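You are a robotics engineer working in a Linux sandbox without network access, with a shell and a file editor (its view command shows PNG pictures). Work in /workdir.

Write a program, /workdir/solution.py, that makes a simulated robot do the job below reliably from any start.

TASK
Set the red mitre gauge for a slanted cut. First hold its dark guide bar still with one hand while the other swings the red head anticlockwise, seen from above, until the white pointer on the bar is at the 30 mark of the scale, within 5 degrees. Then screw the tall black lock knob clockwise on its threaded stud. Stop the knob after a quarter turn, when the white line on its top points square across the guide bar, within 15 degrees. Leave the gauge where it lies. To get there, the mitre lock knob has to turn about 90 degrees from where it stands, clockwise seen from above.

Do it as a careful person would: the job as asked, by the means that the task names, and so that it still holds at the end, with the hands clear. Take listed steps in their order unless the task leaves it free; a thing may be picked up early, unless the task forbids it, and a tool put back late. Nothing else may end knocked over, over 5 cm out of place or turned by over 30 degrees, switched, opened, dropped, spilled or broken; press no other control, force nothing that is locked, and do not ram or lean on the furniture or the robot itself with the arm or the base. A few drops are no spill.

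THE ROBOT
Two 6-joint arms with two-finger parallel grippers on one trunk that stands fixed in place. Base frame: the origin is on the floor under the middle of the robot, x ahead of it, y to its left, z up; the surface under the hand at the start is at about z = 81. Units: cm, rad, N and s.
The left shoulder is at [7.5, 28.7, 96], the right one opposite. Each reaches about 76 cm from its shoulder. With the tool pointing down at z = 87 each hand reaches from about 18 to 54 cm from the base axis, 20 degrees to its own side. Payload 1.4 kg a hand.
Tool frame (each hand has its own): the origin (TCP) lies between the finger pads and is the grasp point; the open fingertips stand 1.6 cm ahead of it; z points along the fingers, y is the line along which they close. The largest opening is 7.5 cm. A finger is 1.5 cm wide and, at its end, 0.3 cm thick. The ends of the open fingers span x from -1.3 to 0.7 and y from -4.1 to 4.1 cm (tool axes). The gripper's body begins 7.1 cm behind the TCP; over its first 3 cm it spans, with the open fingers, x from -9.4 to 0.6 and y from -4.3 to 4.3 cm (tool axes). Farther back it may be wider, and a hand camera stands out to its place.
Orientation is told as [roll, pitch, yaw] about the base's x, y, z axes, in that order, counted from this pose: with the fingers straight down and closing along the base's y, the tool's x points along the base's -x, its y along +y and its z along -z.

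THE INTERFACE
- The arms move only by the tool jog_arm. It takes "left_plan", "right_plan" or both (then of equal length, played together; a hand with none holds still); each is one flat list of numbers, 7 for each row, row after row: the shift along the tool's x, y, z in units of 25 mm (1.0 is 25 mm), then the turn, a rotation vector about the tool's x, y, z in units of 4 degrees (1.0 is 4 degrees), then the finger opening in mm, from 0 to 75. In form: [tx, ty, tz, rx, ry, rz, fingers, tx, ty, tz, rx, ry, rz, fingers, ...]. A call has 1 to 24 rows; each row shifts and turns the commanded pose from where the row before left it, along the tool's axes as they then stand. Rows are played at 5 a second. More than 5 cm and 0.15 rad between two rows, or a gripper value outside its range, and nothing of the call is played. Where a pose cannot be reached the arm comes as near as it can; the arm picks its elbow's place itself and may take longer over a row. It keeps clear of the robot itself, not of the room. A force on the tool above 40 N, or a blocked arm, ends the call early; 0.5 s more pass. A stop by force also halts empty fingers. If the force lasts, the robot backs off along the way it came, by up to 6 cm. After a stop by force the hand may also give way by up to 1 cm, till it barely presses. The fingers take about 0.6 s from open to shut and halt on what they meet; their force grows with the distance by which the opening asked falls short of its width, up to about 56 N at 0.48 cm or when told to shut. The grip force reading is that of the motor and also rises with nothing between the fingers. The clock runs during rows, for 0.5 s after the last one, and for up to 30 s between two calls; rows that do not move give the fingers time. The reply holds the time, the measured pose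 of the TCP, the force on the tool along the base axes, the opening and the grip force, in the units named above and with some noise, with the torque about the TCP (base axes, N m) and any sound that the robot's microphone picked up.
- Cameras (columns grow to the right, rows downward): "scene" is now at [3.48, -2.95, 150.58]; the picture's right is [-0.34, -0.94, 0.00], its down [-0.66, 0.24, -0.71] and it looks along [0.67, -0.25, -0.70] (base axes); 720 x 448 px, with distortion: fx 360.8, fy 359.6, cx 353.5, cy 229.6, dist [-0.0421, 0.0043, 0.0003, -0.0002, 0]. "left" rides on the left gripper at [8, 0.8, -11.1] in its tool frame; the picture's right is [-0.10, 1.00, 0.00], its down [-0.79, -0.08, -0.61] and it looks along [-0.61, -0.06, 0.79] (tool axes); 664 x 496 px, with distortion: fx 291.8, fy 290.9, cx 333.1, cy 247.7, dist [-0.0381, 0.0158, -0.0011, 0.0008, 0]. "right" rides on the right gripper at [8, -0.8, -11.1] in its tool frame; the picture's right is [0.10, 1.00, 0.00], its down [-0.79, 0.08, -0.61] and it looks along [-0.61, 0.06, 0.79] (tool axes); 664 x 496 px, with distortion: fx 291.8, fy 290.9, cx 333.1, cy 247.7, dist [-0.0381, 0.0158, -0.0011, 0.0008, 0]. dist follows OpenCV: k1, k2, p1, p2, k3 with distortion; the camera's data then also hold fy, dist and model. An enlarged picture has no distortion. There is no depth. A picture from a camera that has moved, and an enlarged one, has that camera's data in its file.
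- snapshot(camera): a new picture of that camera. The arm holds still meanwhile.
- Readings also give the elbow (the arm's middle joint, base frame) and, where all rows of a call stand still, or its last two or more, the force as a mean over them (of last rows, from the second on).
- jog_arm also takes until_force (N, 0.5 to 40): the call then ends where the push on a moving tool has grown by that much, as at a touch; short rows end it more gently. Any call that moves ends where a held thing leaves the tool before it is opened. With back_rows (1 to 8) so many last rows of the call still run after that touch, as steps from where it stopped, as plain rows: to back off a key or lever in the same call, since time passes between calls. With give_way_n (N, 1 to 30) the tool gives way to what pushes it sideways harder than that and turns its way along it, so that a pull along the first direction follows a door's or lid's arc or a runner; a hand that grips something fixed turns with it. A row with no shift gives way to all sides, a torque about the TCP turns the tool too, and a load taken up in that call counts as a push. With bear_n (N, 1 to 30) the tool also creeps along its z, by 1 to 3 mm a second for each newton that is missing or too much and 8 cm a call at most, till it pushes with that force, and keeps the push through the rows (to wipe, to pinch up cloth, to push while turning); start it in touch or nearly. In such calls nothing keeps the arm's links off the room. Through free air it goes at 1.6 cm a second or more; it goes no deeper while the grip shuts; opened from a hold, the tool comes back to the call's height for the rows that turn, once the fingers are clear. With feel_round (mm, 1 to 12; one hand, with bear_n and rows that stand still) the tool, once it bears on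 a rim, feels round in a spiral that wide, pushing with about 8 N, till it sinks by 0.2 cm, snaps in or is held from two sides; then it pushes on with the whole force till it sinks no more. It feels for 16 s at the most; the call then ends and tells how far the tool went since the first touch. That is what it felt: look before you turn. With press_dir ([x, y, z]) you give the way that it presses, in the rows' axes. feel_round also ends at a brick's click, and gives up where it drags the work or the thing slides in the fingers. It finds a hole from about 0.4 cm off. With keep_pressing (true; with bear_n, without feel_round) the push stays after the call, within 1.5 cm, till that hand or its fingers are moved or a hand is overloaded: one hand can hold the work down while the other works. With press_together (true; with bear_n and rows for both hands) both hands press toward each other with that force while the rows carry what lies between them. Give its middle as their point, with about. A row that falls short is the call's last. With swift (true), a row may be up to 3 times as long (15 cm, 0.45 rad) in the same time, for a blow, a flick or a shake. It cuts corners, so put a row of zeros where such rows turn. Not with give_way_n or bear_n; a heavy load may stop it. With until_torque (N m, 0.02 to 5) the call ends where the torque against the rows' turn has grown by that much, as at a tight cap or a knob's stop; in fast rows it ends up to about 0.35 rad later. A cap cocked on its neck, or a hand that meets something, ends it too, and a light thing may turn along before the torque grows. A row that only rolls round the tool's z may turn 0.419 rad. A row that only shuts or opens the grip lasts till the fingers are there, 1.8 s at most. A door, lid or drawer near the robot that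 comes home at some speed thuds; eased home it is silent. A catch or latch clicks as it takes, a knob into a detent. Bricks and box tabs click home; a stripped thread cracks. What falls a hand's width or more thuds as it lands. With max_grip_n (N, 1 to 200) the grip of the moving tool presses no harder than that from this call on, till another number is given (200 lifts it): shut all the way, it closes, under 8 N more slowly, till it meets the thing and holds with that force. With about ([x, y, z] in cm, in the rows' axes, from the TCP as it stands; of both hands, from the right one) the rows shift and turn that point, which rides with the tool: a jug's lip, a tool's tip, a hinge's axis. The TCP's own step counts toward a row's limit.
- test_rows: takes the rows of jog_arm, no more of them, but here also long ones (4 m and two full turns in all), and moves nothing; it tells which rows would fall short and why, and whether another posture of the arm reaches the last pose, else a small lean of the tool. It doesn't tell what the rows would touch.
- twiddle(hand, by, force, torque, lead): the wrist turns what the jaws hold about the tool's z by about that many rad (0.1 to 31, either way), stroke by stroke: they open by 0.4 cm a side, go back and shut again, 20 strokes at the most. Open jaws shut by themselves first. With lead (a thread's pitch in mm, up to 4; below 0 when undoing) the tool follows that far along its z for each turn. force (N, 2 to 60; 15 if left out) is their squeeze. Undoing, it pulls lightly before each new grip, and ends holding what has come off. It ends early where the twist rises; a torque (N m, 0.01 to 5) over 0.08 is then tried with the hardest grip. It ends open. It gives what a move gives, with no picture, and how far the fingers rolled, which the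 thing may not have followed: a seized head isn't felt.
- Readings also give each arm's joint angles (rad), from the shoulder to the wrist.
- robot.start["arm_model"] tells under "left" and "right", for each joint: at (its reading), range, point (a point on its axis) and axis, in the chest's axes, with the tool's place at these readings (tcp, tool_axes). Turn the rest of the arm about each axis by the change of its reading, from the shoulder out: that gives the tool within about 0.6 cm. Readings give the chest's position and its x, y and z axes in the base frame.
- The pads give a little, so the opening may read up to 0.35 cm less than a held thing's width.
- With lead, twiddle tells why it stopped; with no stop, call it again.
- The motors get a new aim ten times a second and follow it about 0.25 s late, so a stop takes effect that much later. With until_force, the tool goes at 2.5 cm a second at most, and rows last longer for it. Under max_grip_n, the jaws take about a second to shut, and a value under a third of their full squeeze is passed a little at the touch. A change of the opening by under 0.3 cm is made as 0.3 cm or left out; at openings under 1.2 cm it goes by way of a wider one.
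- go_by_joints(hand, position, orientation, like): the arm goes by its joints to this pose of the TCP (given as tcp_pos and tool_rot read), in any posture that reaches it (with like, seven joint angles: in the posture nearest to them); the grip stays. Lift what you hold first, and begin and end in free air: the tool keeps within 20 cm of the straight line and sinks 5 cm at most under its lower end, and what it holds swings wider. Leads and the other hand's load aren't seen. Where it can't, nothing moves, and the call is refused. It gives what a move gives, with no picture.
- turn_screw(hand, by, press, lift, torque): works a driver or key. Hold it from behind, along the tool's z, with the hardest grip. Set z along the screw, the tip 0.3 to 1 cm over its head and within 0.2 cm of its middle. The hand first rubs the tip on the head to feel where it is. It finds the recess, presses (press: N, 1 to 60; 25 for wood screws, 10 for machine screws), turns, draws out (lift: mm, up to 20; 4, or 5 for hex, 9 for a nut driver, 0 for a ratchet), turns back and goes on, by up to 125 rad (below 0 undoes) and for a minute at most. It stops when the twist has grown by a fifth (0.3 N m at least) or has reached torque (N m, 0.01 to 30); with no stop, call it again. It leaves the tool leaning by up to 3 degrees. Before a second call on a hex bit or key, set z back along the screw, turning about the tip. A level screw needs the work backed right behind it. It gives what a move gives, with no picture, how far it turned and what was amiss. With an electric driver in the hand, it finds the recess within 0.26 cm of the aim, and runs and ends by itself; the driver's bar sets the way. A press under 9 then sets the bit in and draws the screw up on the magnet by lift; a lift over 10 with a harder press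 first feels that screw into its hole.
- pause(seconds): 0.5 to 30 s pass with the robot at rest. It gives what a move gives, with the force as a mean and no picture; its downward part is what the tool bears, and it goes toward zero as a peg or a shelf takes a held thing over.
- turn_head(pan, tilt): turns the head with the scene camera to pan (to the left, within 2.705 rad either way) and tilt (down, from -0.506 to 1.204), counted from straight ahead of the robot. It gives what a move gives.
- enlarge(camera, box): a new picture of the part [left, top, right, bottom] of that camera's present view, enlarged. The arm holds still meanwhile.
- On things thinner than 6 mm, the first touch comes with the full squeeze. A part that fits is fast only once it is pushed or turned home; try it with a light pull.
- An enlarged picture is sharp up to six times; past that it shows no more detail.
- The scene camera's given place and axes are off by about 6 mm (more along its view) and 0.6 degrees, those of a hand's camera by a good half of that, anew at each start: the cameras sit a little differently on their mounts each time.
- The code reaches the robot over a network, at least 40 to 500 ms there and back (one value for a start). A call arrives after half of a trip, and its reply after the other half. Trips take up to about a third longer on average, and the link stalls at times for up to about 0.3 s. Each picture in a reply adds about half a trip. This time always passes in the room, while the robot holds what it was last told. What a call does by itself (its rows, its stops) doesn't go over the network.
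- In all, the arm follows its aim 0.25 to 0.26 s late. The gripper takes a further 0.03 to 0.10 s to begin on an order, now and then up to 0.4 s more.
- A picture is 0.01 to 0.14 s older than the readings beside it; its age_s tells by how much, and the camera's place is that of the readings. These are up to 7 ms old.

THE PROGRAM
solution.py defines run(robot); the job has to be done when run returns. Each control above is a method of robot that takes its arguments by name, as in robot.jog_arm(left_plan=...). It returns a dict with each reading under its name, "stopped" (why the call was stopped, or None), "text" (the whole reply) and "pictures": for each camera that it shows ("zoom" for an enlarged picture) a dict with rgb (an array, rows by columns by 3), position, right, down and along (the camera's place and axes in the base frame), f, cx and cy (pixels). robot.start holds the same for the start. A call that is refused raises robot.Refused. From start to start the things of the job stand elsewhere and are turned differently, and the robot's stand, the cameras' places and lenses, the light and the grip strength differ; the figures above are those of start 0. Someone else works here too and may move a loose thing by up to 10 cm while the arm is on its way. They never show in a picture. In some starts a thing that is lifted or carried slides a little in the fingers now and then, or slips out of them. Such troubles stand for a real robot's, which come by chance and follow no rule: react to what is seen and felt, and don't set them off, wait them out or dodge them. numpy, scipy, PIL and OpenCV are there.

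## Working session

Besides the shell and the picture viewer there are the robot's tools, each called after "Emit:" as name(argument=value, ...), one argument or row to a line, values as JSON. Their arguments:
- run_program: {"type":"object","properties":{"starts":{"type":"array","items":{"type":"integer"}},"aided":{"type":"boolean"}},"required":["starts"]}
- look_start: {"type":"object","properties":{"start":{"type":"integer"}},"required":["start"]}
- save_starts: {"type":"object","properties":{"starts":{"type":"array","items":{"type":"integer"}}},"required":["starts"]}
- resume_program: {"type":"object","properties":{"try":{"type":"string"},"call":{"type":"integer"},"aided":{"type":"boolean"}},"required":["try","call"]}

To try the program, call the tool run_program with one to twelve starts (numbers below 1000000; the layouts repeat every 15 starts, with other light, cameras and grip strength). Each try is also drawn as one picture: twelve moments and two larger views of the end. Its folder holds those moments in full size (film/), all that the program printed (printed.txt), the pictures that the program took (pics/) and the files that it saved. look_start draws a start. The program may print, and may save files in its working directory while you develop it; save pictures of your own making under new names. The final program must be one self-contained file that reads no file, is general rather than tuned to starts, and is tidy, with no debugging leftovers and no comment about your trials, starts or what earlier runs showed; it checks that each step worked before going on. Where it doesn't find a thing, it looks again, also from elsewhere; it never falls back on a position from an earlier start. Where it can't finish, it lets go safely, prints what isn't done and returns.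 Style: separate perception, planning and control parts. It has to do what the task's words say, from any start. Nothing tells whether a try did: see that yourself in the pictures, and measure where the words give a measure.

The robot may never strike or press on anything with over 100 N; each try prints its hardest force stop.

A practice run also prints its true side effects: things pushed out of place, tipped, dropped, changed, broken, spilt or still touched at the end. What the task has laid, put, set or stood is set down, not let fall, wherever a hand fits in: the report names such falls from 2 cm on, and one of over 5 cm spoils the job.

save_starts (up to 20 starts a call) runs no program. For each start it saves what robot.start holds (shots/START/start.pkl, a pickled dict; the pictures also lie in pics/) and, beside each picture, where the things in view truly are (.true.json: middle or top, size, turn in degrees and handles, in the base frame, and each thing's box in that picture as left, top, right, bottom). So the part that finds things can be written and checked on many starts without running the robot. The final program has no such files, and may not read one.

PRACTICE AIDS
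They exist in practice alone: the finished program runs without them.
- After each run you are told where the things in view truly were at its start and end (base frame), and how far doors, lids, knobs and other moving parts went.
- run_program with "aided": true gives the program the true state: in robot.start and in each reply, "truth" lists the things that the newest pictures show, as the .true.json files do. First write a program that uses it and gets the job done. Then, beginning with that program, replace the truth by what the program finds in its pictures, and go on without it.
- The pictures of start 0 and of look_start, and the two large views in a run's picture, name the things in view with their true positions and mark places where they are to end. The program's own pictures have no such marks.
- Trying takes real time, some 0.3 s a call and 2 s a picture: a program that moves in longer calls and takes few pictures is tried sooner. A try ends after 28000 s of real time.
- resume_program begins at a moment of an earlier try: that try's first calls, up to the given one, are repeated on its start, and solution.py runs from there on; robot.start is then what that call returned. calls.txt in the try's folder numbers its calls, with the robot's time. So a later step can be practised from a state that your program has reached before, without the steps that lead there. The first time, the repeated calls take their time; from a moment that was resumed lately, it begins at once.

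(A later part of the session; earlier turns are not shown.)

Emit:
run_program(
  starts=[3,5,6,10,11,12],
)

```text
start 3: the program ran to its end; ended at 184 s after 89 calls; force stops 0; side effects: none; picture: runs/011_start3/film.png
truly, at the start (base frame, cm): mitre gauge middle [37.0, -12.1, 81.4], turned -76.0 degrees; mitre head middle [36.4, -9.6, 83.4], turned to 0.0 degrees (shut 0.0, open 45.0); mitre lock knob middle [35.4, -5.8, 87.0], turned to 0.0 degrees (shut 0.0, open 120.0); right fence knob middle [32.8, -9.9, 84.8], turned to 120.0 degrees (shut 0.0, open 120.0); mitre fence middle [37.2, -12.8, 84.4], slid to 0.0 (shut 0.0, open 5.0); left fence knob middle [39.8, -8.1, 84.8], turned to 120.0 degrees (shut 0.0, open 120.0); sharpener crank middle [50.9, -35.0, 89.7], turned to 0.0 degrees (shut 0.0, open 360.0)
truly, at the end (base frame, cm): mitre gauge middle [37.1, -12.0, 81.4], turned -76.0 degrees; mitre head middle [35.7, -10.0, 83.4], turned to 32.6 degrees (shut 0.0, open 45.0); mitre lock knob middle [35.5, -5.7, 87.0], turned to 92.1 degrees (shut 0.0, open 120.0); pencil middle [30.0, 45.0, 81.4], turned -90.0 degrees; sharpener crank middle [50.9, -35.0, 89.7], turned to 0.0 degrees (shut 0.0, open 360.0); short pine board middle [40.0, -65.0, 81.9], turned -88.0 degrees; right fence knob middle [32.8, -12.2, 84.8], turned to 120.0 degrees (shut 0.0, open 120.0); shavings drawer middle [57.0, -34.5, 82.8], slid to 0.0 (shut 0.0, open 4.0); mitre fence middle [38.1, -12.2, 84.4], slid to 0.0 (shut 0.0, open 5.0); blue tape hook middle [51.4, 69.9, 82.8], slid to -0.0 (shut 0.0, open 4.0); left fence knob middle [37.8, -7.0, 84.8], turned to 120.0 degrees (shut 0.0, open 120.0); small white panel middle [63.5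, 39.0, 83.4], turned -92.0 degrees; steel rod middle [64.0, -48.2, 81.5], turned -5.0 degrees; large white panel middle [63.0, 40.0, 81.8], turned -89.0 degrees; blue tape lock middle [54.9, 69.0, 82.8], slid to 0.0 (shut 0.0, open 0.7); steel flat bar middle [64.0, -54.0, 81.3], turned 2.0 degrees
truly, parts that move: mitre head turns from 0 (shut) to 45 (open) degrees: 0 at the start, 0 to 32.7 on the way, 32.6 at the end; mitre lock knob turns from 0 (shut) to 120 (open) degrees: 0 at the start, 0 to 92.1 on the way, 92.1 at the end; right fence knob turns from 0 (shut) to 120 (open) degrees: 120 at the start, 120 to 120 on the way, 120 at the end; mitre fence slides from 0 (shut) to 50 (open) mm: 0 at the start, 0 to 0 on the way, 0 at the end; left fence knob turns from 0 (shut) to 120 (open) degrees: 120 at the start, 120 to 120 on the way, 120 at the end; sharpener crank turns from 0 (shut) to 360 (open) degrees: 0 at the start, 0 to 0 on the way, 0 at the end; blue tape lock slides from 0 (shut) to 7 (open) mm: 0 at the start, 0 to 0 on the way, 0 at the end; blue tape hook slides from 0 (shut) to 40 (open) mm: -0 at the start, -0 to -0 on the way, -0 at the end
0.0 37.2 []
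       r at [12.5   0.02  1.37] lag [0.21 0.01 0.36] [-0.2 -0.7  0.2] F [1.4, 0.0, 3.5] T [-0.17, 0.09, 0.07] gap 1.87 51.1 []
rejected 67 0.5234375
swing 30.0 [None, (array([34.5 ,  1.47]), 53, np.float64(0.96))]
survey (array([ 37.24, -10.18,  81.27]), array([-75.29,  32.59]), 507, 146, np.float64(0.84)) -0.4364775785233959
plan knob [32.59 90.  ] r at[12.8 -0.   1.6] yaw180 p0.45 l0.00 sl0.00 c0.24 | l at[-0.2 -0.4  8.3] yaw68 p0.60 l0.00 sl0.00 c0.39 room 7.3
look right [-0.07  0.14  0.41] [-0.45 -0.31 -0.16] 410 0.92 [0.09 0.07 0.09]
look right [-0.13 -0.01 -0.04] [ 0.53  0.03 -0.17] 352 0.93 [0.05 0.04 0.07]
look right [-0.08 -0.08 -0.06] [-0.06  0.05 -0.06] 292 0.96 [0.05 0.04 0.09]
arrived r at [12.86  0.06  4.26] lag [ 0.25 -0.    0.48] [-0.1 -0.5 -0.2] F [-0.9, 0.7, 1.6] T [-0.01, 0.0, -0.01] gap 4.59 0.1 []
down 0.4 height 0.72 r at [12.87  0.02  2.37] lag [ 0.24 -0.02  0.49] [-0.1 -0.5 -0.2] F [-0.9, 0.8, 1.9] T [0.0, 0.04, -0.01] gap 4.59 0.0 []
down 0.8 height 0.31 r at [12.86 -0.03  1.96] lag [ 0.2  -0.03  0.48] [-0.1 -0.5 -0.2] F [-1.4, 0.7, 1.3] T [-0.04, 0.04, -0.02] gap 4.59 0.0 []
down 1.2 height 0.07 r at [12.84  0.03  1.72] lag [0.26 0.01 0.63] [-0.1 -0.6 -0.1] F [0.0, -1.1, 4.0] T [-0.03, -0.09, 0.01] gap 4.56 0.0 []
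down 1.6 height 0.04 r at [12.81  0.05  1.69] lag [0.27 0.04 1.  ] [-0.1 -0.6 -0.1] F [1.3, -0.8, 6.8] T [-0.07, -0.09, 0.03] gap 4.56 0.0 []
shut r at [12.85  0.05  1.72] lag [ 0.28 -0.    0.73] [-0.1 -0.6 -0.1] F [1.3, -0.6, 4.2] T [-0.07, -0.02, -0.04] gap 1.87 50.8 []
look left [-0.14  0.18 -0.1 ] [-0.04 -0.46 -0.28] 409 0.85 [0.1  0.11 0.07]
look left [-0.06  0.21 -0.02] [ 0.36 -0.01 -0.12] 277 0.81 [0.08 0.09 0.07]
look left [0.07 0.09 0.03] [-0.01 -0.15  0.03] 301 0.8 [0.05 0.07 0.05]
arrived l at [-5.71 -0.4   8.26] lag [ 0.1  -0.07  0.54] [-0.6 -0.2 -0.1] F [-0.5, 2.0, 0.9] T [0.02, 0.04, 0.02] gap 5.44 0.1 []
shut l at [-5.73 -0.42  8.01] lag [ 0.07 -0.05  0.29] [-0.8 -0.1 -0.2] F [0.8, 0.1, 1.3] T [-0.04, 0.09, 0.03] gap 2.58 30.6 []
screwed l at [-6.03  0.27  7.8 ] lag [0.13 0.06 0.15] [ 0.  -0.3  1.1] F [-5.8, 2.9, -0.7] T [0.06, -0.04, 0.18] gap 2.58 30.9 []
        r at [12.82  0.06  1.72] lag [0.28 0.03 0.73] [-0.1 -0.7 -0.3] F [-0.4, -1.1, 4.4] T [-0.1, 0.04, 0.01] gap 1.87 51.2 []
survey (array([ 37.33, -10.13,  81.28]), array([-75.3 ,  32.42]), 503, 147, np.float64(0.83)) 92.33075696105809
Done: the head is at 32.4 degrees; its mark is 30.
Done: the knob is at 92.3 degrees; its mark is 90.

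start 5: the program ran to its end; ended at 97 s after 46 calls; force stops 0; side effects: none; picture: runs/011_start5/film.png
truly, at the start (base frame, cm): mitre gauge middle [58.4, -6.2, 81.4], turned -127.0 degrees; mitre head middle [59.9, -4.2, 83.4], turned to 0.0 degrees (shut 0.0, open 45.0); mitre lock knob middle [62.3, -1.0, 87.0], turned to 0.0 degrees (shut 0.0, open 120.0); mitre fence middle [58.0, -6.8, 84.4], slid to 0.0 (shut 0.0, open 5.0); pencil middle [30.0, 40.0, 81.4], turned -90.0 degrees; right fence knob middle [57.4, -1.5, 84.8], turned to 120.0 degrees (shut 0.0, open 120.0); sharpener crank middle [50.9, -40.0, 89.7], turned to 0.0 degrees (shut 0.0, open 360.0); left fence knob middle [63.2, -5.9, 84.8], turned to 120.0 degrees (shut 0.0, open 120.0); shavings drawer middle [57.0, -39.5, 82.8], slid to 0.0 (shut 0.0, open 4.0); small white panel middle [63.5, 34.0, 83.4], turned -92.0 degrees; large white panel middle [63.0, 35.0, 81.8], turned -89.0 degrees
truly, at the end (base frame, cm): mitre gauge middle [58.4, -6.2, 81.4], turned -127.0 degrees; mitre head middle [59.2, -3.9, 83.4], turned to 29.5 degrees (shut 0.0, open 45.0); mitre lock knob middle [62.3, -1.0, 87.0], turned to 0.0 degrees (shut 0.0, open 120.0); pencil middle [30.0, 40.0, 81.4], turned -90.0 degrees; sharpener crank middle [50.9, -40.0, 89.7], turned to 0.0 degrees (shut 0.0, open 360.0); shavings drawer middle [57.0, -39.5, 82.8], slid to 0.0 (shut 0.0, open 4.0); short pine board middle [40.0, -70.0, 81.9], turned -88.0 degrees; blue tape hook middle [51.4, 64.9, 82.8], slid to -0.0 (shut 0.0, open 4.0); blue tape lock middle [54.9, 64.0, 82.8], slid to 0.0 (shut 0.0, open 0.7); blue tape measure middle [54.5, 67.7, 83.0], turned -80.0 degrees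; small white panel middle [63.5, 34.0, 83.4], turned -92.0 degrees; large white panel middle [63.0, 35.0, 81.8], turned -89.0 degrees; steel rod middle [64.0, -53.2, 81.5], turned -5.0 degrees
truly, parts that move: mitre head turns from 0 (shut) to 45 (open) degrees: 0 at the start, -0.1 to 29.5 on the way, 29.5 at the end; mitre lock knob turns from 0 (shut) to 120 (open) degrees: 0 at the start, 0 to 0 on the way, 0 at the end; mitre fence slides from 0 (shut) to 50 (open) mm: 0 at the start, 0 to 0 on the way, -0 at the end; right fence knob turns from 0 (shut) to 120 (open) degrees: 120 at the start, 120 to 120 on the way, 120 at the end; sharpener crank turns from 0 (shut) to 360 (open) degrees: 0 at the start, 0 to 0 on the way, 0 at the end; left fence knob turns from 0 (shut) to 120 (open) degrees: 120 at the start, 120 to 120 on the way, 120 at the end; shavings drawer slides from 0 (shut) to 40 (open) mm: 0 at the start, 0 to 0 on the way, 0 at the end; blue tape hook slides from 0 (shut) to 40 (open) mm: -0 at the start, -0 to -0 on the way, -0 at the end
0.13]
look right [ 0.02 -0.11  0.21] [-0.09  0.1   0.07] 221 0.85 [0.05 0.05 0.1 ]
arrived r at [14.73  0.    4.18] lag [ 0.13 -0.02  0.58] [-0.1 -0.5 -0.1] F [0.0, 0.3, 1.9] T [-0.05, 0.04, -0.03] gap 4.61 0.1 []
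down 0.4 height 0.69 r at [14.73 -0.1   2.29] lag [0.07 0.06 0.58] [-0.1 -0.4  0. ] F [-2.9, -1.0, 1.4] T [-0.07, 0.06, 0.0] gap 4.61 0.0 []
down 0.8 height 0.29 r at [14.77 -0.03  1.89] lag [ 0.11 -0.02  0.57] [-0.1 -0.4 -0.1] F [-1.3, 0.3, 2.6] T [-0.03, 0.03, -0.05] gap 4.61 0.0 []
down 1.2 height 0.19 r at [14.74 -0.    1.79] lag [ 0.16 -0.01  0.88] [-0.1 -0.5 -0.2] F [-1.8, 0.3, 4.4] T [-0.12, -0.02, -0.06] gap 4.59 0.1 []
shut r at [14.68 -0.03  1.85] lag [0.17 0.05 0.64] [ 0.1 -0.7  0. ] F [2.3, 0.5, 2.8] T [-0.07, 0.22, 0.07] gap 1.86 58.4 []
look left [0.5  0.6  0.76] [-0.2  -1.63 -2.47] 294 0.81 [0.15 0.13 0.09]
look left [-0.09  0.06 -0.12] [0.38 0.29 0.22] 287 0.75 [0.11 0.1  0.07]
look left [-0.04 -0.    0.05] [ 0.17 -0.04  0.11] 255 0.76 [0.1  0.1  0.06]
arrived l at [-2.96 -7.91  5.56] lag [0.21 0.   0.8 ] [-0.2 -0.8 -0.1] F [-0.4, 0.4, 2.0] T [0.05, 0.07, -0.01] gap 0.0 44.3 []
pushed l at [ 0.53 -8.33  3.98] lag [-0.01  0.26 -0.78] [ 0.4  0.6 -0.2] F [-2.0, 2.1, -1.2] T [-0.06, -0.08, -0.08] gap 0.0 44.7 []
       r at [14.68 -0.04  1.85] lag [0.16 0.06 0.64] [ 0.1 -0.8  0. ] F [1.1, -0.3, 2.3] T [-0.14, 0.25, 0.04] gap 1.86 58.0 []
swing 12.1 [(array([9.65, 1.13]), 110, np.float64(0.69)), (array([10.87,  0.95]), 173, np.float64(0.81))]
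pushed l at [ 2.62 -7.9   4.03] lag [ 0.01  0.44 -0.73] [ 0.7  0.4 -0.2] F [-2.0, 1.5, -0.8] T [0.01, 0.01, -0.05] gap 0.0 44.3 []
       r at [14.68 -0.04  1.85] lag [0.16 0.06 0.64] [ 0.1 -0.8  0. ] F [1.5, 0.5, 3.4] T [-0.1, 0.19, 0.08] gap 1.86 57.8 []
swing 28.3 [(array([26.09,  1.45]), 86, np.float64(0.6)), (array([27.07,  0.75]), 174, np.float64(0.83))]
pushed l at [ 3.05 -7.84  4.21] lag [-0.09  0.47 -0.55] [ 0.5  0.2 -0. ] F [-5.0, 4.8, -0.8] T [-0.05, -0.06, -0.09] gap 0.0 44.2 []
       r at [14.68 -0.04  1.85] lag [0.16 0.06 0.64] [ 0.1 -0.8  0. ] F [0.9, -0.3, 1.1] T [-0.22, 0.2, -0.01] gap 1.86 58.3 []
swing 31.3 [(array([28.75,  1.43]), 89, np.float64(0.65)), (array([29.68,  0.83]), 167, np.float64(0.82))]
survey (array([59.08, -4.98, 82.06]), array([-127.5 ,   29.58]), 513, 151, np.float64(0.92)) 0.08557439668433953
Stopped: the hands cannot reach the bar and the knob together.
Done: the head is at 29.6 degrees; its mark is 30.
Not done: the knob is at 0.1 degrees; its mark is 90.

start 6: the program ran to its end; ended at 948 s after 604 calls; force stops 0; side effects: none; picture: runs/011_start6/film.png
truly, at the start (base frame, cm): mitre gauge middle [40.4, 13.6, 81.4], turned -88.0 degrees; mitre head middle [40.4, 16.2, 83.4], turned to 0.0 degrees (shut 0.0, open 45.0); mitre lock knob middle [40.3, 20.1, 87.0], turned to 0.0 degrees (shut 0.0, open 120.0); right fence knob middle [36.7, 16.6, 84.8], turned to 120.0 degrees (shut 0.0, open 120.0); left fence knob middle [43.9, 16.8, 84.8], turned to 120.0 degrees (shut 0.0, open 120.0); mitre fence middle [40.5, 12.9, 84.4], slid to 0.0 (shut 0.0, open 5.0); pencil middle [35.0, 50.0, 81.4], turned -90.0 degrees; sharpener crank middle [55.9, -30.0, 89.7], turned to 0.0 degrees (shut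 0.0, open 360.0); small white panel middle [68.5, 44.0, 83.4], turned -92.0 degrees; large white panel middle [68.0, 45.0, 81.8], turned -89.0 degrees
truly, at the end (base frame, cm): mitre gauge middle [43.3, 12.1, 81.4], turned -87.0 degrees; mitre head middle [42.5, 14.4, 83.4], turned to 26.6 degrees (shut 0.0, open 45.0); mitre lock knob middle [42.9, 18.6, 87.0], turned to 92.3 degrees (shut 0.0, open 120.0); pencil middle [35.0, 50.0, 81.4], turned -90.0 degrees; short pine board middle [45.0, -60.0, 81.9], turned -88.0 degrees; sharpener crank middle [55.9, -30.0, 89.7], turned to 0.0 degrees (shut 0.0, open 360.0); left fence knob middle [45.3, 16.7, 84.8], turned to 120.0 degrees (shut 0.0, open 120.0); right fence knob middle [39.1, 13.1, 84.8], turned to 120.0 degrees (shut 0.0, open 120.0); mitre fence middle [44.1, 11.6, 84.4], slid to -0.0 (shut 0.0, open 5.0); shavings drawer middle [62.0, -29.5, 82.8], slid to 0.0 (shut 0.0, open 4.0); small white panel middle [68.5, 44.0, 83.4], turned -92.0 degrees
truly, parts that move: mitre head turns from 0 (shut) to 45 (open) degrees: 0 at the start, 0 to 27.3 on the way, 26.6 at the end; mitre lock knob turns from 0 (shut) to 120 (open) degrees: 0 at the start, 0 to 92.3 on the way, 92.3 at the end; right fence knob turns from 0 (shut) to 120 (open) degrees: 120 at the start, 120 to 120 on the way, 120 at the end; left fence knob turns from 0 (shut) to 120 (open) degrees: 120 at the start, 120 to 120 on the way, 120 at the end; mitre fence slides from 0 (shut) to 50 (open) mm: 0 at the start, 0 to 0 on the way, -0 at the end; sharpener crank turns from 0 (shut) to 360 (open) degrees: 0 at the start, 0 to 0 on the way, 0 at the end; shavings drawer slides from 0 (shut) to 40 (open) mm: 0 at the start, 0 to 0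 on the way, 0 at the end
[-1.07  1.54 -0.87] [3.  2.9 1.1] F [-4.2, 5.8, 2.4] T [-0.02, 0.06, -0.14] gap 0.0 45.2 []
       r at [14.78  0.17  1.76] lag [ 0.48 -0.07  1.  ] [ 0.1 -0.9 -0.3] F [-1.2, -1.9, 3.4] T [0.02, -0.35, 0.02] gap 1.85 59.8 []
rejected 51 0.504950495049505
swing 41.1 [None, (array([28.2 ,  0.62]), 182, np.float64(0.87))]
Starting the step again: the head does not follow the push.
survey (array([43.86, 13.59, 81.36]), array([-87.03,  27.27]), 500, 160, np.float64(0.88)) -0.6726314793829856
plan knob [27.27 90.  ] r at[14.6 -0.   1.6] yaw180 p0.45 l0.00 sl0.00 c0.20 | l at[ 0.1 -0.2  8.4] yaw112 p0.30 l0.00 sl0.00 c0.10 room 6.8
look right [-0.08  0.12 -0.24] [-0.13  0.18  0.05] 404 0.88 [0.09 0.08 0.11]
look right [-0.08  0.12  0.06] [0.06 0.06 0.29] 330 0.89 [0.05 0.06 0.08]
look right [ 0.05 -0.03  0.14] [ 0.03 -0.16  0.03] 264 0.86 [0.05 0.05 0.11]
arrived r at [14.62 -0.    4.06] lag [0.14 0.15 0.58] [-0.  -0.8 -0. ] F [-6.3, -2.5, 0.6] T [-0.02, -0.04, -0.04] gap 4.54 0.2 []
down 0.4 height 0.60 r at [14.58  0.07  2.24] lag [0.24 0.21 0.66] [ 0.1 -0.9  0. ] F [2.8, 1.1, 1.4] T [-0.09, 0.05, 0.0] gap 4.54 0.1 []
down 0.8 height 0.24 r at [14.65  0.06  1.89] lag [0.24 0.14 0.71] [-0.  -0.8 -0.1] F [-4.8, -1.8, 1.2] T [-0.03, -0.03, -0.06] gap 4.54 0.1 []
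down 1.2 height 0.20 r at [14.65  0.07  1.85] lag [0.25 0.15 1.07] [ 0.1 -0.8 -0.1] F [2.3, 1.2, 3.8] T [-0.03, -0.14, -0.05] gap 4.54 0.1 []
shut r at [14.58  0.03  1.86] lag [0.21 0.21 0.78] [ 0.3 -0.9 -0. ] F [0.6, 0.5, 4.0] T [-0.1, 0.09, 0.08] gap 1.85 58.5 []
look left [ 0.08 -0.21 -0.3 ] [ 0.71 -0.6   0.25] 373 0.83 [0.07 0.12 0.09]
look left [-0.07 -0.12  0.1 ] [-0.09 -0.16 -0.15] 284 0.82 [0.08 0.13 0.08]
look left [-0.02 -0.04  0.03] [-0.11  0.06 -0.12] 267 0.79 [0.06 0.09 0.06]
arrived l at [-5.37 -0.21  8.55] lag [ 0.16 -0.12  0.69] [ 0.5 -1.   0.2] F [-1.7, -0.6, 2.5] T [0.06, 0.08, 0.07] gap 5.38 0.1 []
shut l at [-5.28 -0.29  8.26] lag [ 0.09 -0.21  0.41] [-0.1 -0.7  0.1] F [-0.9, 0.7, 0.6] T [-0.02, 0.09, 0.02] gap 2.58 29.3 []
screwed l at [-5.66 -0.1   8.23] lag [ 0.09 -0.12  0.36] [ 0.2 -0.6  1.6] F [-4.1, 0.3, 0.7] T [0.05, 0.06, 0.24] gap 2.58 29.4 []
        r at [14.55  0.04  1.85] lag [0.22 0.24 0.77] [ 0.4 -0.9  0.2] F [0.7, -0.5, 2.3] T [-0.04, -0.04, 0.04] gap 1.85 59.5 []
survey (array([43.95, 13.63, 81.36]), array([-86.8 ,  26.57]), 505, 164, np.float64(0.89)) 92.17466557379454
Done: the head is at 26.6 degrees; its mark is 30.
Done: the knob is at 92.2 degrees; its mark is 90.

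start 10: the program ran to its end; ended at 219 s after 113 calls; force stops 0; side effects: none; picture: runs/011_start10/film.png
truly, at the start (base frame, cm): mitre gauge middle [52.9, -3.1, 81.4], turned -119.0 degrees; mitre head middle [54.2, -0.8, 83.4], turned to 0.0 degrees (shut 0.0, open 45.0); mitre lock knob middle [56.0, 2.6, 87.0], turned to 0.0 degrees (shut 0.0, open 120.0); sharpener crank middle [50.9, -30.0, 89.7], turned to 0.0 degrees (shut 0.0, open 360.0); right fence knob middle [51.3, 1.4, 84.8], turned to 120.0 degrees (shut 0.0, open 120.0); mitre fence middle [52.6, -3.7, 84.4], slid to 0.0 (shut 0.0, open 5.0); shavings drawer middle [57.0, -29.5, 82.8], slid to 0.0 (shut 0.0, open 4.0); left fence knob middle [57.6, -2.1, 84.8], turned to 120.0 degrees (shut 0.0, open 120.0); pencil middle [30.0, 50.0, 81.4], turned -90.0 degrees
truly, at the end (base frame, cm): mitre gauge middle [53.2, -3.2, 81.4], turned -118.0 degrees; mitre head middle [53.7, -0.7, 83.4], turned to 28.1 degrees (shut 0.0, open 45.0); mitre lock knob middle [56.2, 2.6, 87.0], turned to 93.2 degrees (shut 0.0, open 120.0); pencil middle [30.0, 50.0, 81.4], turned -90.0 degrees; sharpener crank middle [50.9, -30.0, 89.7], turned to 0.0 degrees (shut 0.0, open 360.0); short pine board middle [40.0, -60.0, 81.9], turned -88.0 degrees; shavings drawer middle [57.0, -29.5, 82.8], slid to 0.0 (shut 0.0, open 4.0); small white panel middle [63.5, 44.0, 83.4], turned -92.0 degrees; large white panel middle [63.0, 45.0, 81.8], turned -89.0 degrees; steel rod middle [64.0, -43.2, 81.5], turned -5.0 degrees; steel flat bar middle [64.0, -49.0, 81.3], turned 2.0 degrees; sanding block middle [62.0, -63.0, 82.5], turned -70.0 degrees
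truly, parts that move: mitre head turns from 0 (shut) to 45 (open) degrees: 0 at the start, -0.2 to 28.7 on the way, 28.1 at the end; mitre lock knob turns from 0 (shut) to 120 (open) degrees: 0 at the start, 0 to 93.2 on the way, 93.2 at the end; sharpener crank turns from 0 (shut) to 360 (open) degrees: 0 at the start, 0 to 0 on the way, 0 at the end; right fence knob turns from 0 (shut) to 120 (open) degrees: 120 at the start, 120 to 120 on the way, 120 at the end; mitre fence slides from 0 (shut) to 50 (open) mm: 0 at the start, 0 to 0 on the way, 0 at the end; shavings drawer slides from 0 (shut) to 40 (open) mm: 0 at the start, 0 to 0 on the way, 0 at the end; left fence knob turns from 0 (shut) to 120 (open) degrees: 120 at the start, 120 to 120 on the way, 120 at the end
] lag [-0.17 -0.21  0.35] [-0.4 -0.5  0.8] F [-1.4, -0.7, 0.1] T [0.19, -0.02, 0.25] gap 2.57 28.3 []
        r at [14.49  0.16  1.83] lag [0.38 0.01 0.67] [ 0.  -1.1  0. ] F [1.4, -0.3, 2.6] T [-0.06, -0.12, 0.06] gap 1.86 55.0 []
survey (array([52.8 , -3.53, 81.14]), array([-117.63,   28.26]), 486, 154, np.float64(0.91)) 48.25310463572148
plan knob [28.26 90.  ] r at[14.5 -0.   1.7] yaw180 p0.30 l0.00 sl0.00 c0.12 | l at[ 0.4 -0.2  8.3] yaw158 p0.60 l0.00 sl0.60 c0.52 room 6.4
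look right [ 0.23  0.06 -0.22] [-0.11  0.03 -0.14] 449 0.91 [0.07 0.08 0.07]
look right [-0.01 -0.03  0.  ] [0.08 0.05 0.1 ] 264 0.88 [0.05 0.06 0.08]
look right [-0.01 -0.04  0.06] [-0.09 -0.14  0.1 ] 223 0.89 [0.04 0.06 0.12]
arrived r at [14.55 -0.06  4.17] lag [ 0.09 -0.02  0.46] [-0.  -0.5 -0. ] F [2.9, 1.3, 2.0] T [-0.07, 0.05, 0.01] gap 4.56 0.0 []
down 0.4 height 0.79 r at [14.45  0.04  2.45] lag [0.25 0.02 0.64] [-0.1 -0.5 -0.2] F [-1.0, -0.7, 0.5] T [-0.05, 0.03, -0.02] gap 4.56 0.0 []
down 0.8 height 0.39 r at [14.5   0.    2.05] lag [0.19 0.01 0.64] [-0.1 -0.5 -0.2] F [-1.3, 0.2, 1.9] T [-0.06, 0.02, -0.01] gap 4.56 0.1 []
down 1.2 height 0.24 r at [14.43 -0.    1.9 ] lag [0.23 0.07 0.89] [-0.  -0.6 -0.1] F [1.6, 0.0, 4.3] T [-0.06, -0.05, 0.02] gap 4.56 0.2 []
down 1.6 height 0.19 r at [14.48  0.05  1.85] lag [ 0.26 -0.    1.24] [-0.  -0.6 -0.1] F [2.0, 0.9, 7.3] T [-0.08, -0.06, -0.01] gap 4.56 0.0 []
shut r at [14.35  0.22  1.89] lag [0.46 0.04 0.97] [-0.  -1.2 -0.1] F [1.4, 0.8, 3.9] T [-0.08, 0.09, 0.04] gap 1.86 54.5 []
look left [ 0.22  0.16 -0.24] [ 0.1  -0.01  0.22] 315 0.76 [0.08 0.12 0.06]
look left [-0.03  0.01 -0.03] [-0.07 -0.09 -0.05] 314 0.76 [0.08 0.12 0.07]
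look left [-0.09 -0.19  0.05] [-0.03  0.01 -0.28] 297 0.74 [0.07 0.09 0.05]
arrived l at [-5.45 -0.37  8.33] lag [-0.31  0.21  0.52] [-0.3  0.4  0.2] F [-11.6, 6.0, -1.0] T [0.0, 0.08, 0.1] gap 5.37 0.0 []
shut l at [-5.33  0.01  8.43] lag [-0.03 -0.06  0.63] [-0.6 -0.3 -0. ] F [-5.5, 3.4, -0.4] T [0.03, -0.1, 0.07] gap 2.57 27.4 []
screwed l at [-5.35  0.1   8.34] lag [-0.16 -0.43  0.56] [-0.7 -0.5  0.1] F [-9.7, 1.6, -0.8] T [0.03, -0.24, 0.2] gap 2.57 27.2 []
        r at [14.34  0.21  1.87] lag [0.46 0.05 0.96] [ 0.1 -1.2  0.1] F [-1.7, -0.3, 3.9] T [-0.11, -0.08, 0.01] gap 1.86 54.8 []
survey (array([52.86, -3.56, 81.2 ]), array([-117.1 ,   27.86]), 484, 155, np.float64(0.9)) 94.14508134955645
Done: the head is at 27.9 degrees; its mark is 30.
Done: the knob is at 94.1 degrees; its mark is 90.

start 11: the program ran to its end; ended at 151 s after 79 calls; force stops 0; side effects: none; picture: runs/011_start11/film.png
truly, at the start (base frame, cm): mitre gauge middle [47.0, -0.2, 81.4], turned 69.0 degrees; mitre head middle [46.0, -2.6, 83.4], turned to 0.0 degrees (shut 0.0, open 45.0); mitre lock knob middle [44.6, -6.2, 87.0], turned to 0.0 degrees (shut 0.0, open 120.0); left fence knob middle [42.5, -1.8, 84.8], turned to 120.0 degrees (shut 0.0, open 120.0); right fence knob middle [49.2, -4.4, 84.8], turned to 120.0 degrees (shut 0.0, open 120.0); mitre fence middle [47.2, 0.5, 84.4], slid to 0.0 (shut 0.0, open 5.0); sharpener crank middle [60.9, -30.0, 89.7], turned to 0.0 degrees (shut 0.0, open 360.0); pencil middle [40.0, 50.0, 81.4], turned -90.0 degrees; shavings drawer middle [67.0, -29.5, 82.8], slid to 0.0 (shut 0.0, open 4.0)
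truly, at the end (base frame, cm): mitre gauge middle [46.8, -0.1, 81.4], turned 69.0 degrees; mitre head middle [46.6, -2.6, 83.4], turned to 27.3 degrees (shut 0.0, open 45.0); mitre lock knob middle [44.5, -6.2, 87.0], turned to 91.0 degrees (shut 0.0, open 120.0); pencil middle [40.0, 50.0, 81.4], turned -90.0 degrees; short pine board middle [50.0, -60.0, 81.9], turned -88.0 degrees; sharpener crank middle [60.9, -30.0, 89.7], turned to 0.0 degrees (shut 0.0, open 360.0)
truly, parts that move: mitre head turns from 0 (shut) to 45 (open) degrees: 0 at the start, -0.1 to 27.5 on the way, 27.3 at the end; mitre lock knob turns from 0 (shut) to 120 (open) degrees: 0 at the start, 0 to 91 on the way, 91 at the end; left fence knob turns from 0 (shut) to 120 (open) degrees: 120 at the start, 120 to 120 on the way, 120 at the end; right fence knob turns from 0 (shut) to 120 (open) degrees: 120 at the start, 120 to 120 on the way, 120 at the end; mitre fence slides from 0 (shut) to 50 (open) mm: 0 at the start, 0 to 0 on the way, 0 at the end; sharpener crank turns from 0 (shut) to 360 (open) degrees: 0 at the start, 0 to 0 on the way, 0 at the end; shavings drawer slides from 0 (shut) to 40 (open) mm: 0 at the start, 0 to 0 on the way, 0 at the end
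at64(0.96))]
pushed r at [ 2.   -7.47  5.12] lag [ 0.17 -0.31  0.31] [-0.4 -0.6 -0.7] F [-12.0, -4.2, -1.0] T [0.04, -0.04, -0.05] gap 0.0 33.0 []
       l at [12.6   0.13  2.09] lag [ 0.22 -0.1   0.84] [-0.4 -0.8  0. ] F [-0.1, 0.6, 4.3] T [0.21, 0.08, 0.06] gap 1.89 51.4 []
swing 28.4 [(array([27.17,  0.87]), 70, np.float64(0.99)), (array([28.84,  0.81]), 93, np.float64(0.95))]
survey (array([46.86, -1.56, 81.81]), array([68.89, 27.59]), 454, 174, np.float64(0.86)) 0.6518003906371104
plan knob [27.59 90.  ] l at[12.7  0.1  1.8] yaw180 p0.30 l0.10 sl0.10 c0.49 | r at[-0.4 -0.2  8.3] yaw23 p0.60 l0.00 sl0.00 c0.40 room 6.0
look left [ 0.37 -0.22 -0.13] [-0.26  0.99 -0.61] 294 0.69 [0.11 0.12 0.13]
look left [-0.    0.02 -0.11] [ 0.22  0.47 -0.04] 197 0.57 [0.06 0.1  0.14]
look left [0.05 0.03 0.12] [0.07 0.01 0.18] 173 0.65 [0.08 0.07 0.15]
arrived l at [12.64  0.23  4.39] lag [ 0.18 -0.32  0.69] [-0.5 -0.9 -0.1] F [-2.3, 0.2, 1.1] T [-0.01, 0.0, 0.02] gap 4.6 0.0 []
down 0.4 height 0.73 l at [12.61  0.08  2.51] lag [ 0.19 -0.37  0.7 ] [-0.5 -0.8  0. ] F [4.8, -0.5, 1.4] T [0.04, 0.04, -0.01] gap 4.6 0.0 []
down 0.8 height 0.28 l at [12.71  0.12  2.06] lag [ 0.2  -0.26  0.65] [-0.5 -0.8  0. ] F [3.1, -1.1, 2.1] T [0.0, 0.14, 0.01] gap 4.6 0.1 []
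down 1.2 height 0.27 l at [12.7   0.11  2.04] lag [ 0.21 -0.27  1.04] [-0.5 -0.9  0.1] F [2.9, -1.0, 4.4] T [0.1, 0.15, -0.02] gap 4.6 0.3 []
shut l at [12.7   0.29  1.97] lag [ 0.04 -0.21  0.66] [-0.3 -0.3  0.3] F [4.6, -3.0, 4.1] T [0.15, 0.18, 0.12] gap 1.89 52.3 []
look right [ 0.41  0.49 -0.01] [-1.22  1.25  0.56] 395 0.83 [0.07 0.11 0.06]
look right [-0.02 -0.09  0.3 ] [-0.28 -0.26 -0.06] 326 0.83 [0.06 0.1  0.05]
look right [ 0.06 -0.13 -0.03] [ 0.29 -0.07 -0.07] 323 0.78 [0.04 0.08 0.05]
arrived r at [-5.97 -0.14  8.32] lag [ 0.11 -0.07  0.65] [-0.3 -0.9 -0.1] F [-0.3, 0.0, 1.7] T [-0.04, 0.0, 0.05] gap 5.43 0.0 []
shut r at [-5.96 -0.06  8.01] lag [ 0.04 -0.03  0.34] [-0.2 -0.6  0.1] F [-1.4, 0.1, 1.6] T [-0.05, -0.18, -0.07] gap 2.57 26.7 []
screwed r at [-5.81  0.51  8.03] lag [ 0.03 -0.13  0.41] [-0.9 -0.7  2. ] F [-2.7, -3.2, -0.1] T [-0.36, 0.08, 0.2] gap 2.57 27.2 []
        l at [12.68  0.29  1.98] lag [ 0.03 -0.22  0.67] [-0.6 -0.3  0.6] F [3.1, -0.9, 3.4] T [0.19, 0.24, 0.1] gap 1.89 52.5 []
survey (array([46.72, -1.52, 81.84]), array([69.12, 27.35]), 446, 174, np.float64(0.85)) 91.07231232363641
Done: the head is at 27.4 degrees; its mark is 30.
Done: the knob is at 91.1 degrees; its mark is 90.

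start 12: the program ran to its end; ended at 235 s after 116 calls; force stops 0; side effects: none; picture: runs/011_start12/film.png
truly, at the start (base frame, cm): mitre gauge middle [48.0, -11.9, 81.4], turned -135.0 degrees; mitre head middle [49.8, -10.1, 83.4], turned to 0.0 degrees (shut 0.0, open 45.0); mitre lock knob middle [52.6, -7.3, 87.0], turned to 0.0 degrees (shut 0.0, open 120.0); mitre fence middle [47.5, -12.4, 84.4], slid to 0.0 (shut 0.0, open 5.0); right fence knob middle [47.7, -7.1, 84.8], turned to 120.0 degrees (shut 0.0, open 120.0); sharpener crank middle [50.9, -40.0, 89.7], turned to 0.0 degrees (shut 0.0, open 360.0); left fence knob middle [52.8, -12.2, 84.8], turned to 120.0 degrees (shut 0.0, open 120.0); shavings drawer middle [57.0, -39.5, 82.8], slid to 0.0 (shut 0.0, open 4.0); pencil middle [30.0, 40.0, 81.4], turned -90.0 degrees
truly, at the end (base frame, cm): mitre gauge middle [48.2, -12.0, 81.4], turned -135.0 degrees; mitre head middle [49.3, -9.8, 83.4], turned to 28.2 degrees (shut 0.0, open 45.0); mitre lock knob middle [52.8, -7.4, 87.0], turned to 92.3 degrees (shut 0.0, open 120.0); pencil middle [30.0, 40.0, 81.4], turned -90.0 degrees; sharpener crank middle [50.9, -40.0, 89.7], turned to 0.0 degrees (shut 0.0, open 360.0); shavings drawer middle [57.0, -39.5, 82.8], slid to 0.0 (shut 0.0, open 4.0); short pine board middle [40.0, -70.0, 81.9], turned -88.0 degrees; blue tape hook middle [51.4, 64.9, 82.8], slid to -0.0 (shut 0.0, open 4.0); blue tape lock middle [54.9, 64.0, 82.8], slid to 0.0 (shut 0.0, open 0.7); mitre fence middle [48.4, -12.9, 84.4], slid to 0.0 (shut 0.0, open 5.0); blue tape measure middle [54.5, 67.7, 83.0], turned -80.0 degrees; small white panel middle [63.5, 34.0, 83.4], turned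 -92.0 degrees; large white panel middle [63.0, 35.0, 81.8], turned -89.0 degrees; right fence knob middle [46.1, -8.2, 84.8], turned to 120.0 degrees (shut 0.0, open 120.0); steel rod middle [64.0, -53.2, 81.5], turned -5.0 degrees; left fence knob middle [53.0, -10.3, 84.8], turned to 120.0 degrees (shut 0.0, open 120.0)
truly, parts that move: mitre head turns from 0 (shut) to 45 (open) degrees: 0 at the start, -0.2 to 28.4 on the way, 28.2 at the end; mitre lock knob turns from 0 (shut) to 120 (open) degrees: 0 at the start, 0 to 92.3 on the way, 92.3 at the end; mitre fence slides from 0 (shut) to 50 (open) mm: 0 at the start, 0 to 0 on the way, 0 at the end; right fence knob turns from 0 (shut) to 120 (open) degrees: 120 at the start, 120 to 120 on the way, 120 at the end; sharpener crank turns from 0 (shut) to 360 (open) degrees: 0 at the start, 0 to 0 on the way, 0 at the end; left fence knob turns from 0 (shut) to 120 (open) degrees: 120 at the start, 120 to 120 on the way, 120 at the end; shavings drawer slides from 0 (shut) to 40 (open) mm: 0 at the start, 0 to 0 on the way, 0 at the end; blue tape hook slides from 0 (shut) to 40 (open) mm: -0 at the start, -0 to -0 on the way, -0 at the end
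 lag [-0.14 -0.19  0.51] [-0.3 -0.1  0.1] F [-1.8, 1.1, -0.3] T [0.02, 0.07, -0.01] gap 2.55 30.6 []
screwed l at [-5.53 -0.21  8.39] lag [-0.23 -0.36  0.48] [-0.6  0.2  0.8] F [-8.1, 4.0, 0.0] T [-0.06, -0.11, 0.14] gap 2.55 30.2 []
        r at [14.51  0.01  1.83] lag [0.28 0.01 0.45] [ 0.  -0.6 -0.2] F [-0.8, 0.9, 2.5] T [-0.08, -0.04, -0.04] gap 1.85 58.7 []
survey (array([ 47.78, -11.8 ,  82.53]), array([-135.  ,   28.19]), 516, 157, np.float64(0.91)) 48.15276205476004
plan knob [28.19 90.  ] r at[14.5 -0.   1.7] yaw180 p0.30 l0.00 sl0.00 c0.12 | l at[ 0.5 -0.2  8.2] yaw158 p0.75 l0.00 sl0.75 c0.76 room 5.7
look right [ 0.11  0.01 -0.  ] [-0.18  0.07 -0.24] 418 0.91 [0.08 0.08 0.06]
look right [-0.11  0.05 -0.04] [ 0.22 -0.11  0.12] 285 0.9 [0.05 0.06 0.08]
look right [0.01 0.02 0.07] [-0.05 -0.03  0.11] 244 0.92 [0.04 0.05 0.09]
arrived r at [14.45 -0.02  4.26] lag [0.14 0.15 0.43] [-0.  -0.7 -0.1] F [0.0, 0.0, 1.7] T [-0.01, 0.07, -0.03] gap 4.58 0.0 []
down 0.4 height 0.69 r at [14.51  0.03  2.35] lag [0.15 0.07 0.42] [-0.1 -0.8 -0.2] F [-0.2, 0.2, 3.4] T [-0.02, 0.08, -0.03] gap 4.58 0.0 []
down 0.8 height 0.22 r at [14.53  0.    1.88] lag [0.13 0.08 0.35] [ 0.  -0.4 -0.2] F [-5.3, -0.4, 0.2] T [-0.01, -0.06, -0.04] gap 4.58 0.1 []
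down 1.2 height 0.19 r at [14.52 -0.03  1.85] lag [0.12 0.12 0.71] [-0.1 -0.4 -0.1] F [0.2, -0.2, 3.8] T [-0.08, 0.07, -0.04] gap 4.58 0.2 []
shut r at [14.52 -0.04  1.87] lag [0.1  0.12 0.43] [ 0.  -0.3 -0.1] F [-1.4, 0.7, 1.9] T [-0.1, -0.02, 0.01] gap 1.85 58.5 []
look left [0.19 0.05 0.07] [ 0.13 -0.26  0.62] 324 0.81 [0.11 0.1  0.07]
look left [-0.2   0.18 -0.29] [ 0.33  0.38 -0.39] 306 0.77 [0.09 0.09 0.05]
look left [-0.06 -0.24  0.24] [-0.32 -0.14 -0.37] 292 0.76 [0.08 0.07 0.04]
arrived l at [-5.33 -0.57  8.32] lag [-0.4   0.05  0.32] [-0.1  0.2  0.3] F [-11.1, 10.0, -1.5] T [-0.06, -0.03, 0.03] gap 5.35 0.0 []
shut l at [-5.23 -0.44  8.42] lag [-0.38 -0.11  0.41] [-0.3  0.3 -0.1] F [-5.7, 3.9, -0.7] T [-0.07, -0.15, 0.01] gap 2.59 30.6 []
screwed l at [-5.56 -0.27  8.4 ] lag [-0.38 -0.3   0.42] [-0.6  0.5  0.7] F [-8.5, 3.7, -0.1] T [-0.17, -0.02, 0.16] gap 2.55 30.3 []
        r at [14.48 -0.01  1.86] lag [0.15 0.12 0.42] [ 0.1 -0.3 -0.2] F [-2.4, 0.3, 1.2] T [-0.03, -0.09, -0.03] gap 1.85 59.3 []
survey (array([ 47.86, -11.83,  82.56]), array([-135.18,   28.15]), 512, 159, np.float64(0.9)) 92.48694431777673
Done: the head is at 28.1 degrees; its mark is 30.
Done: the knob is at 92.5 degrees; its mark is 90.
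```

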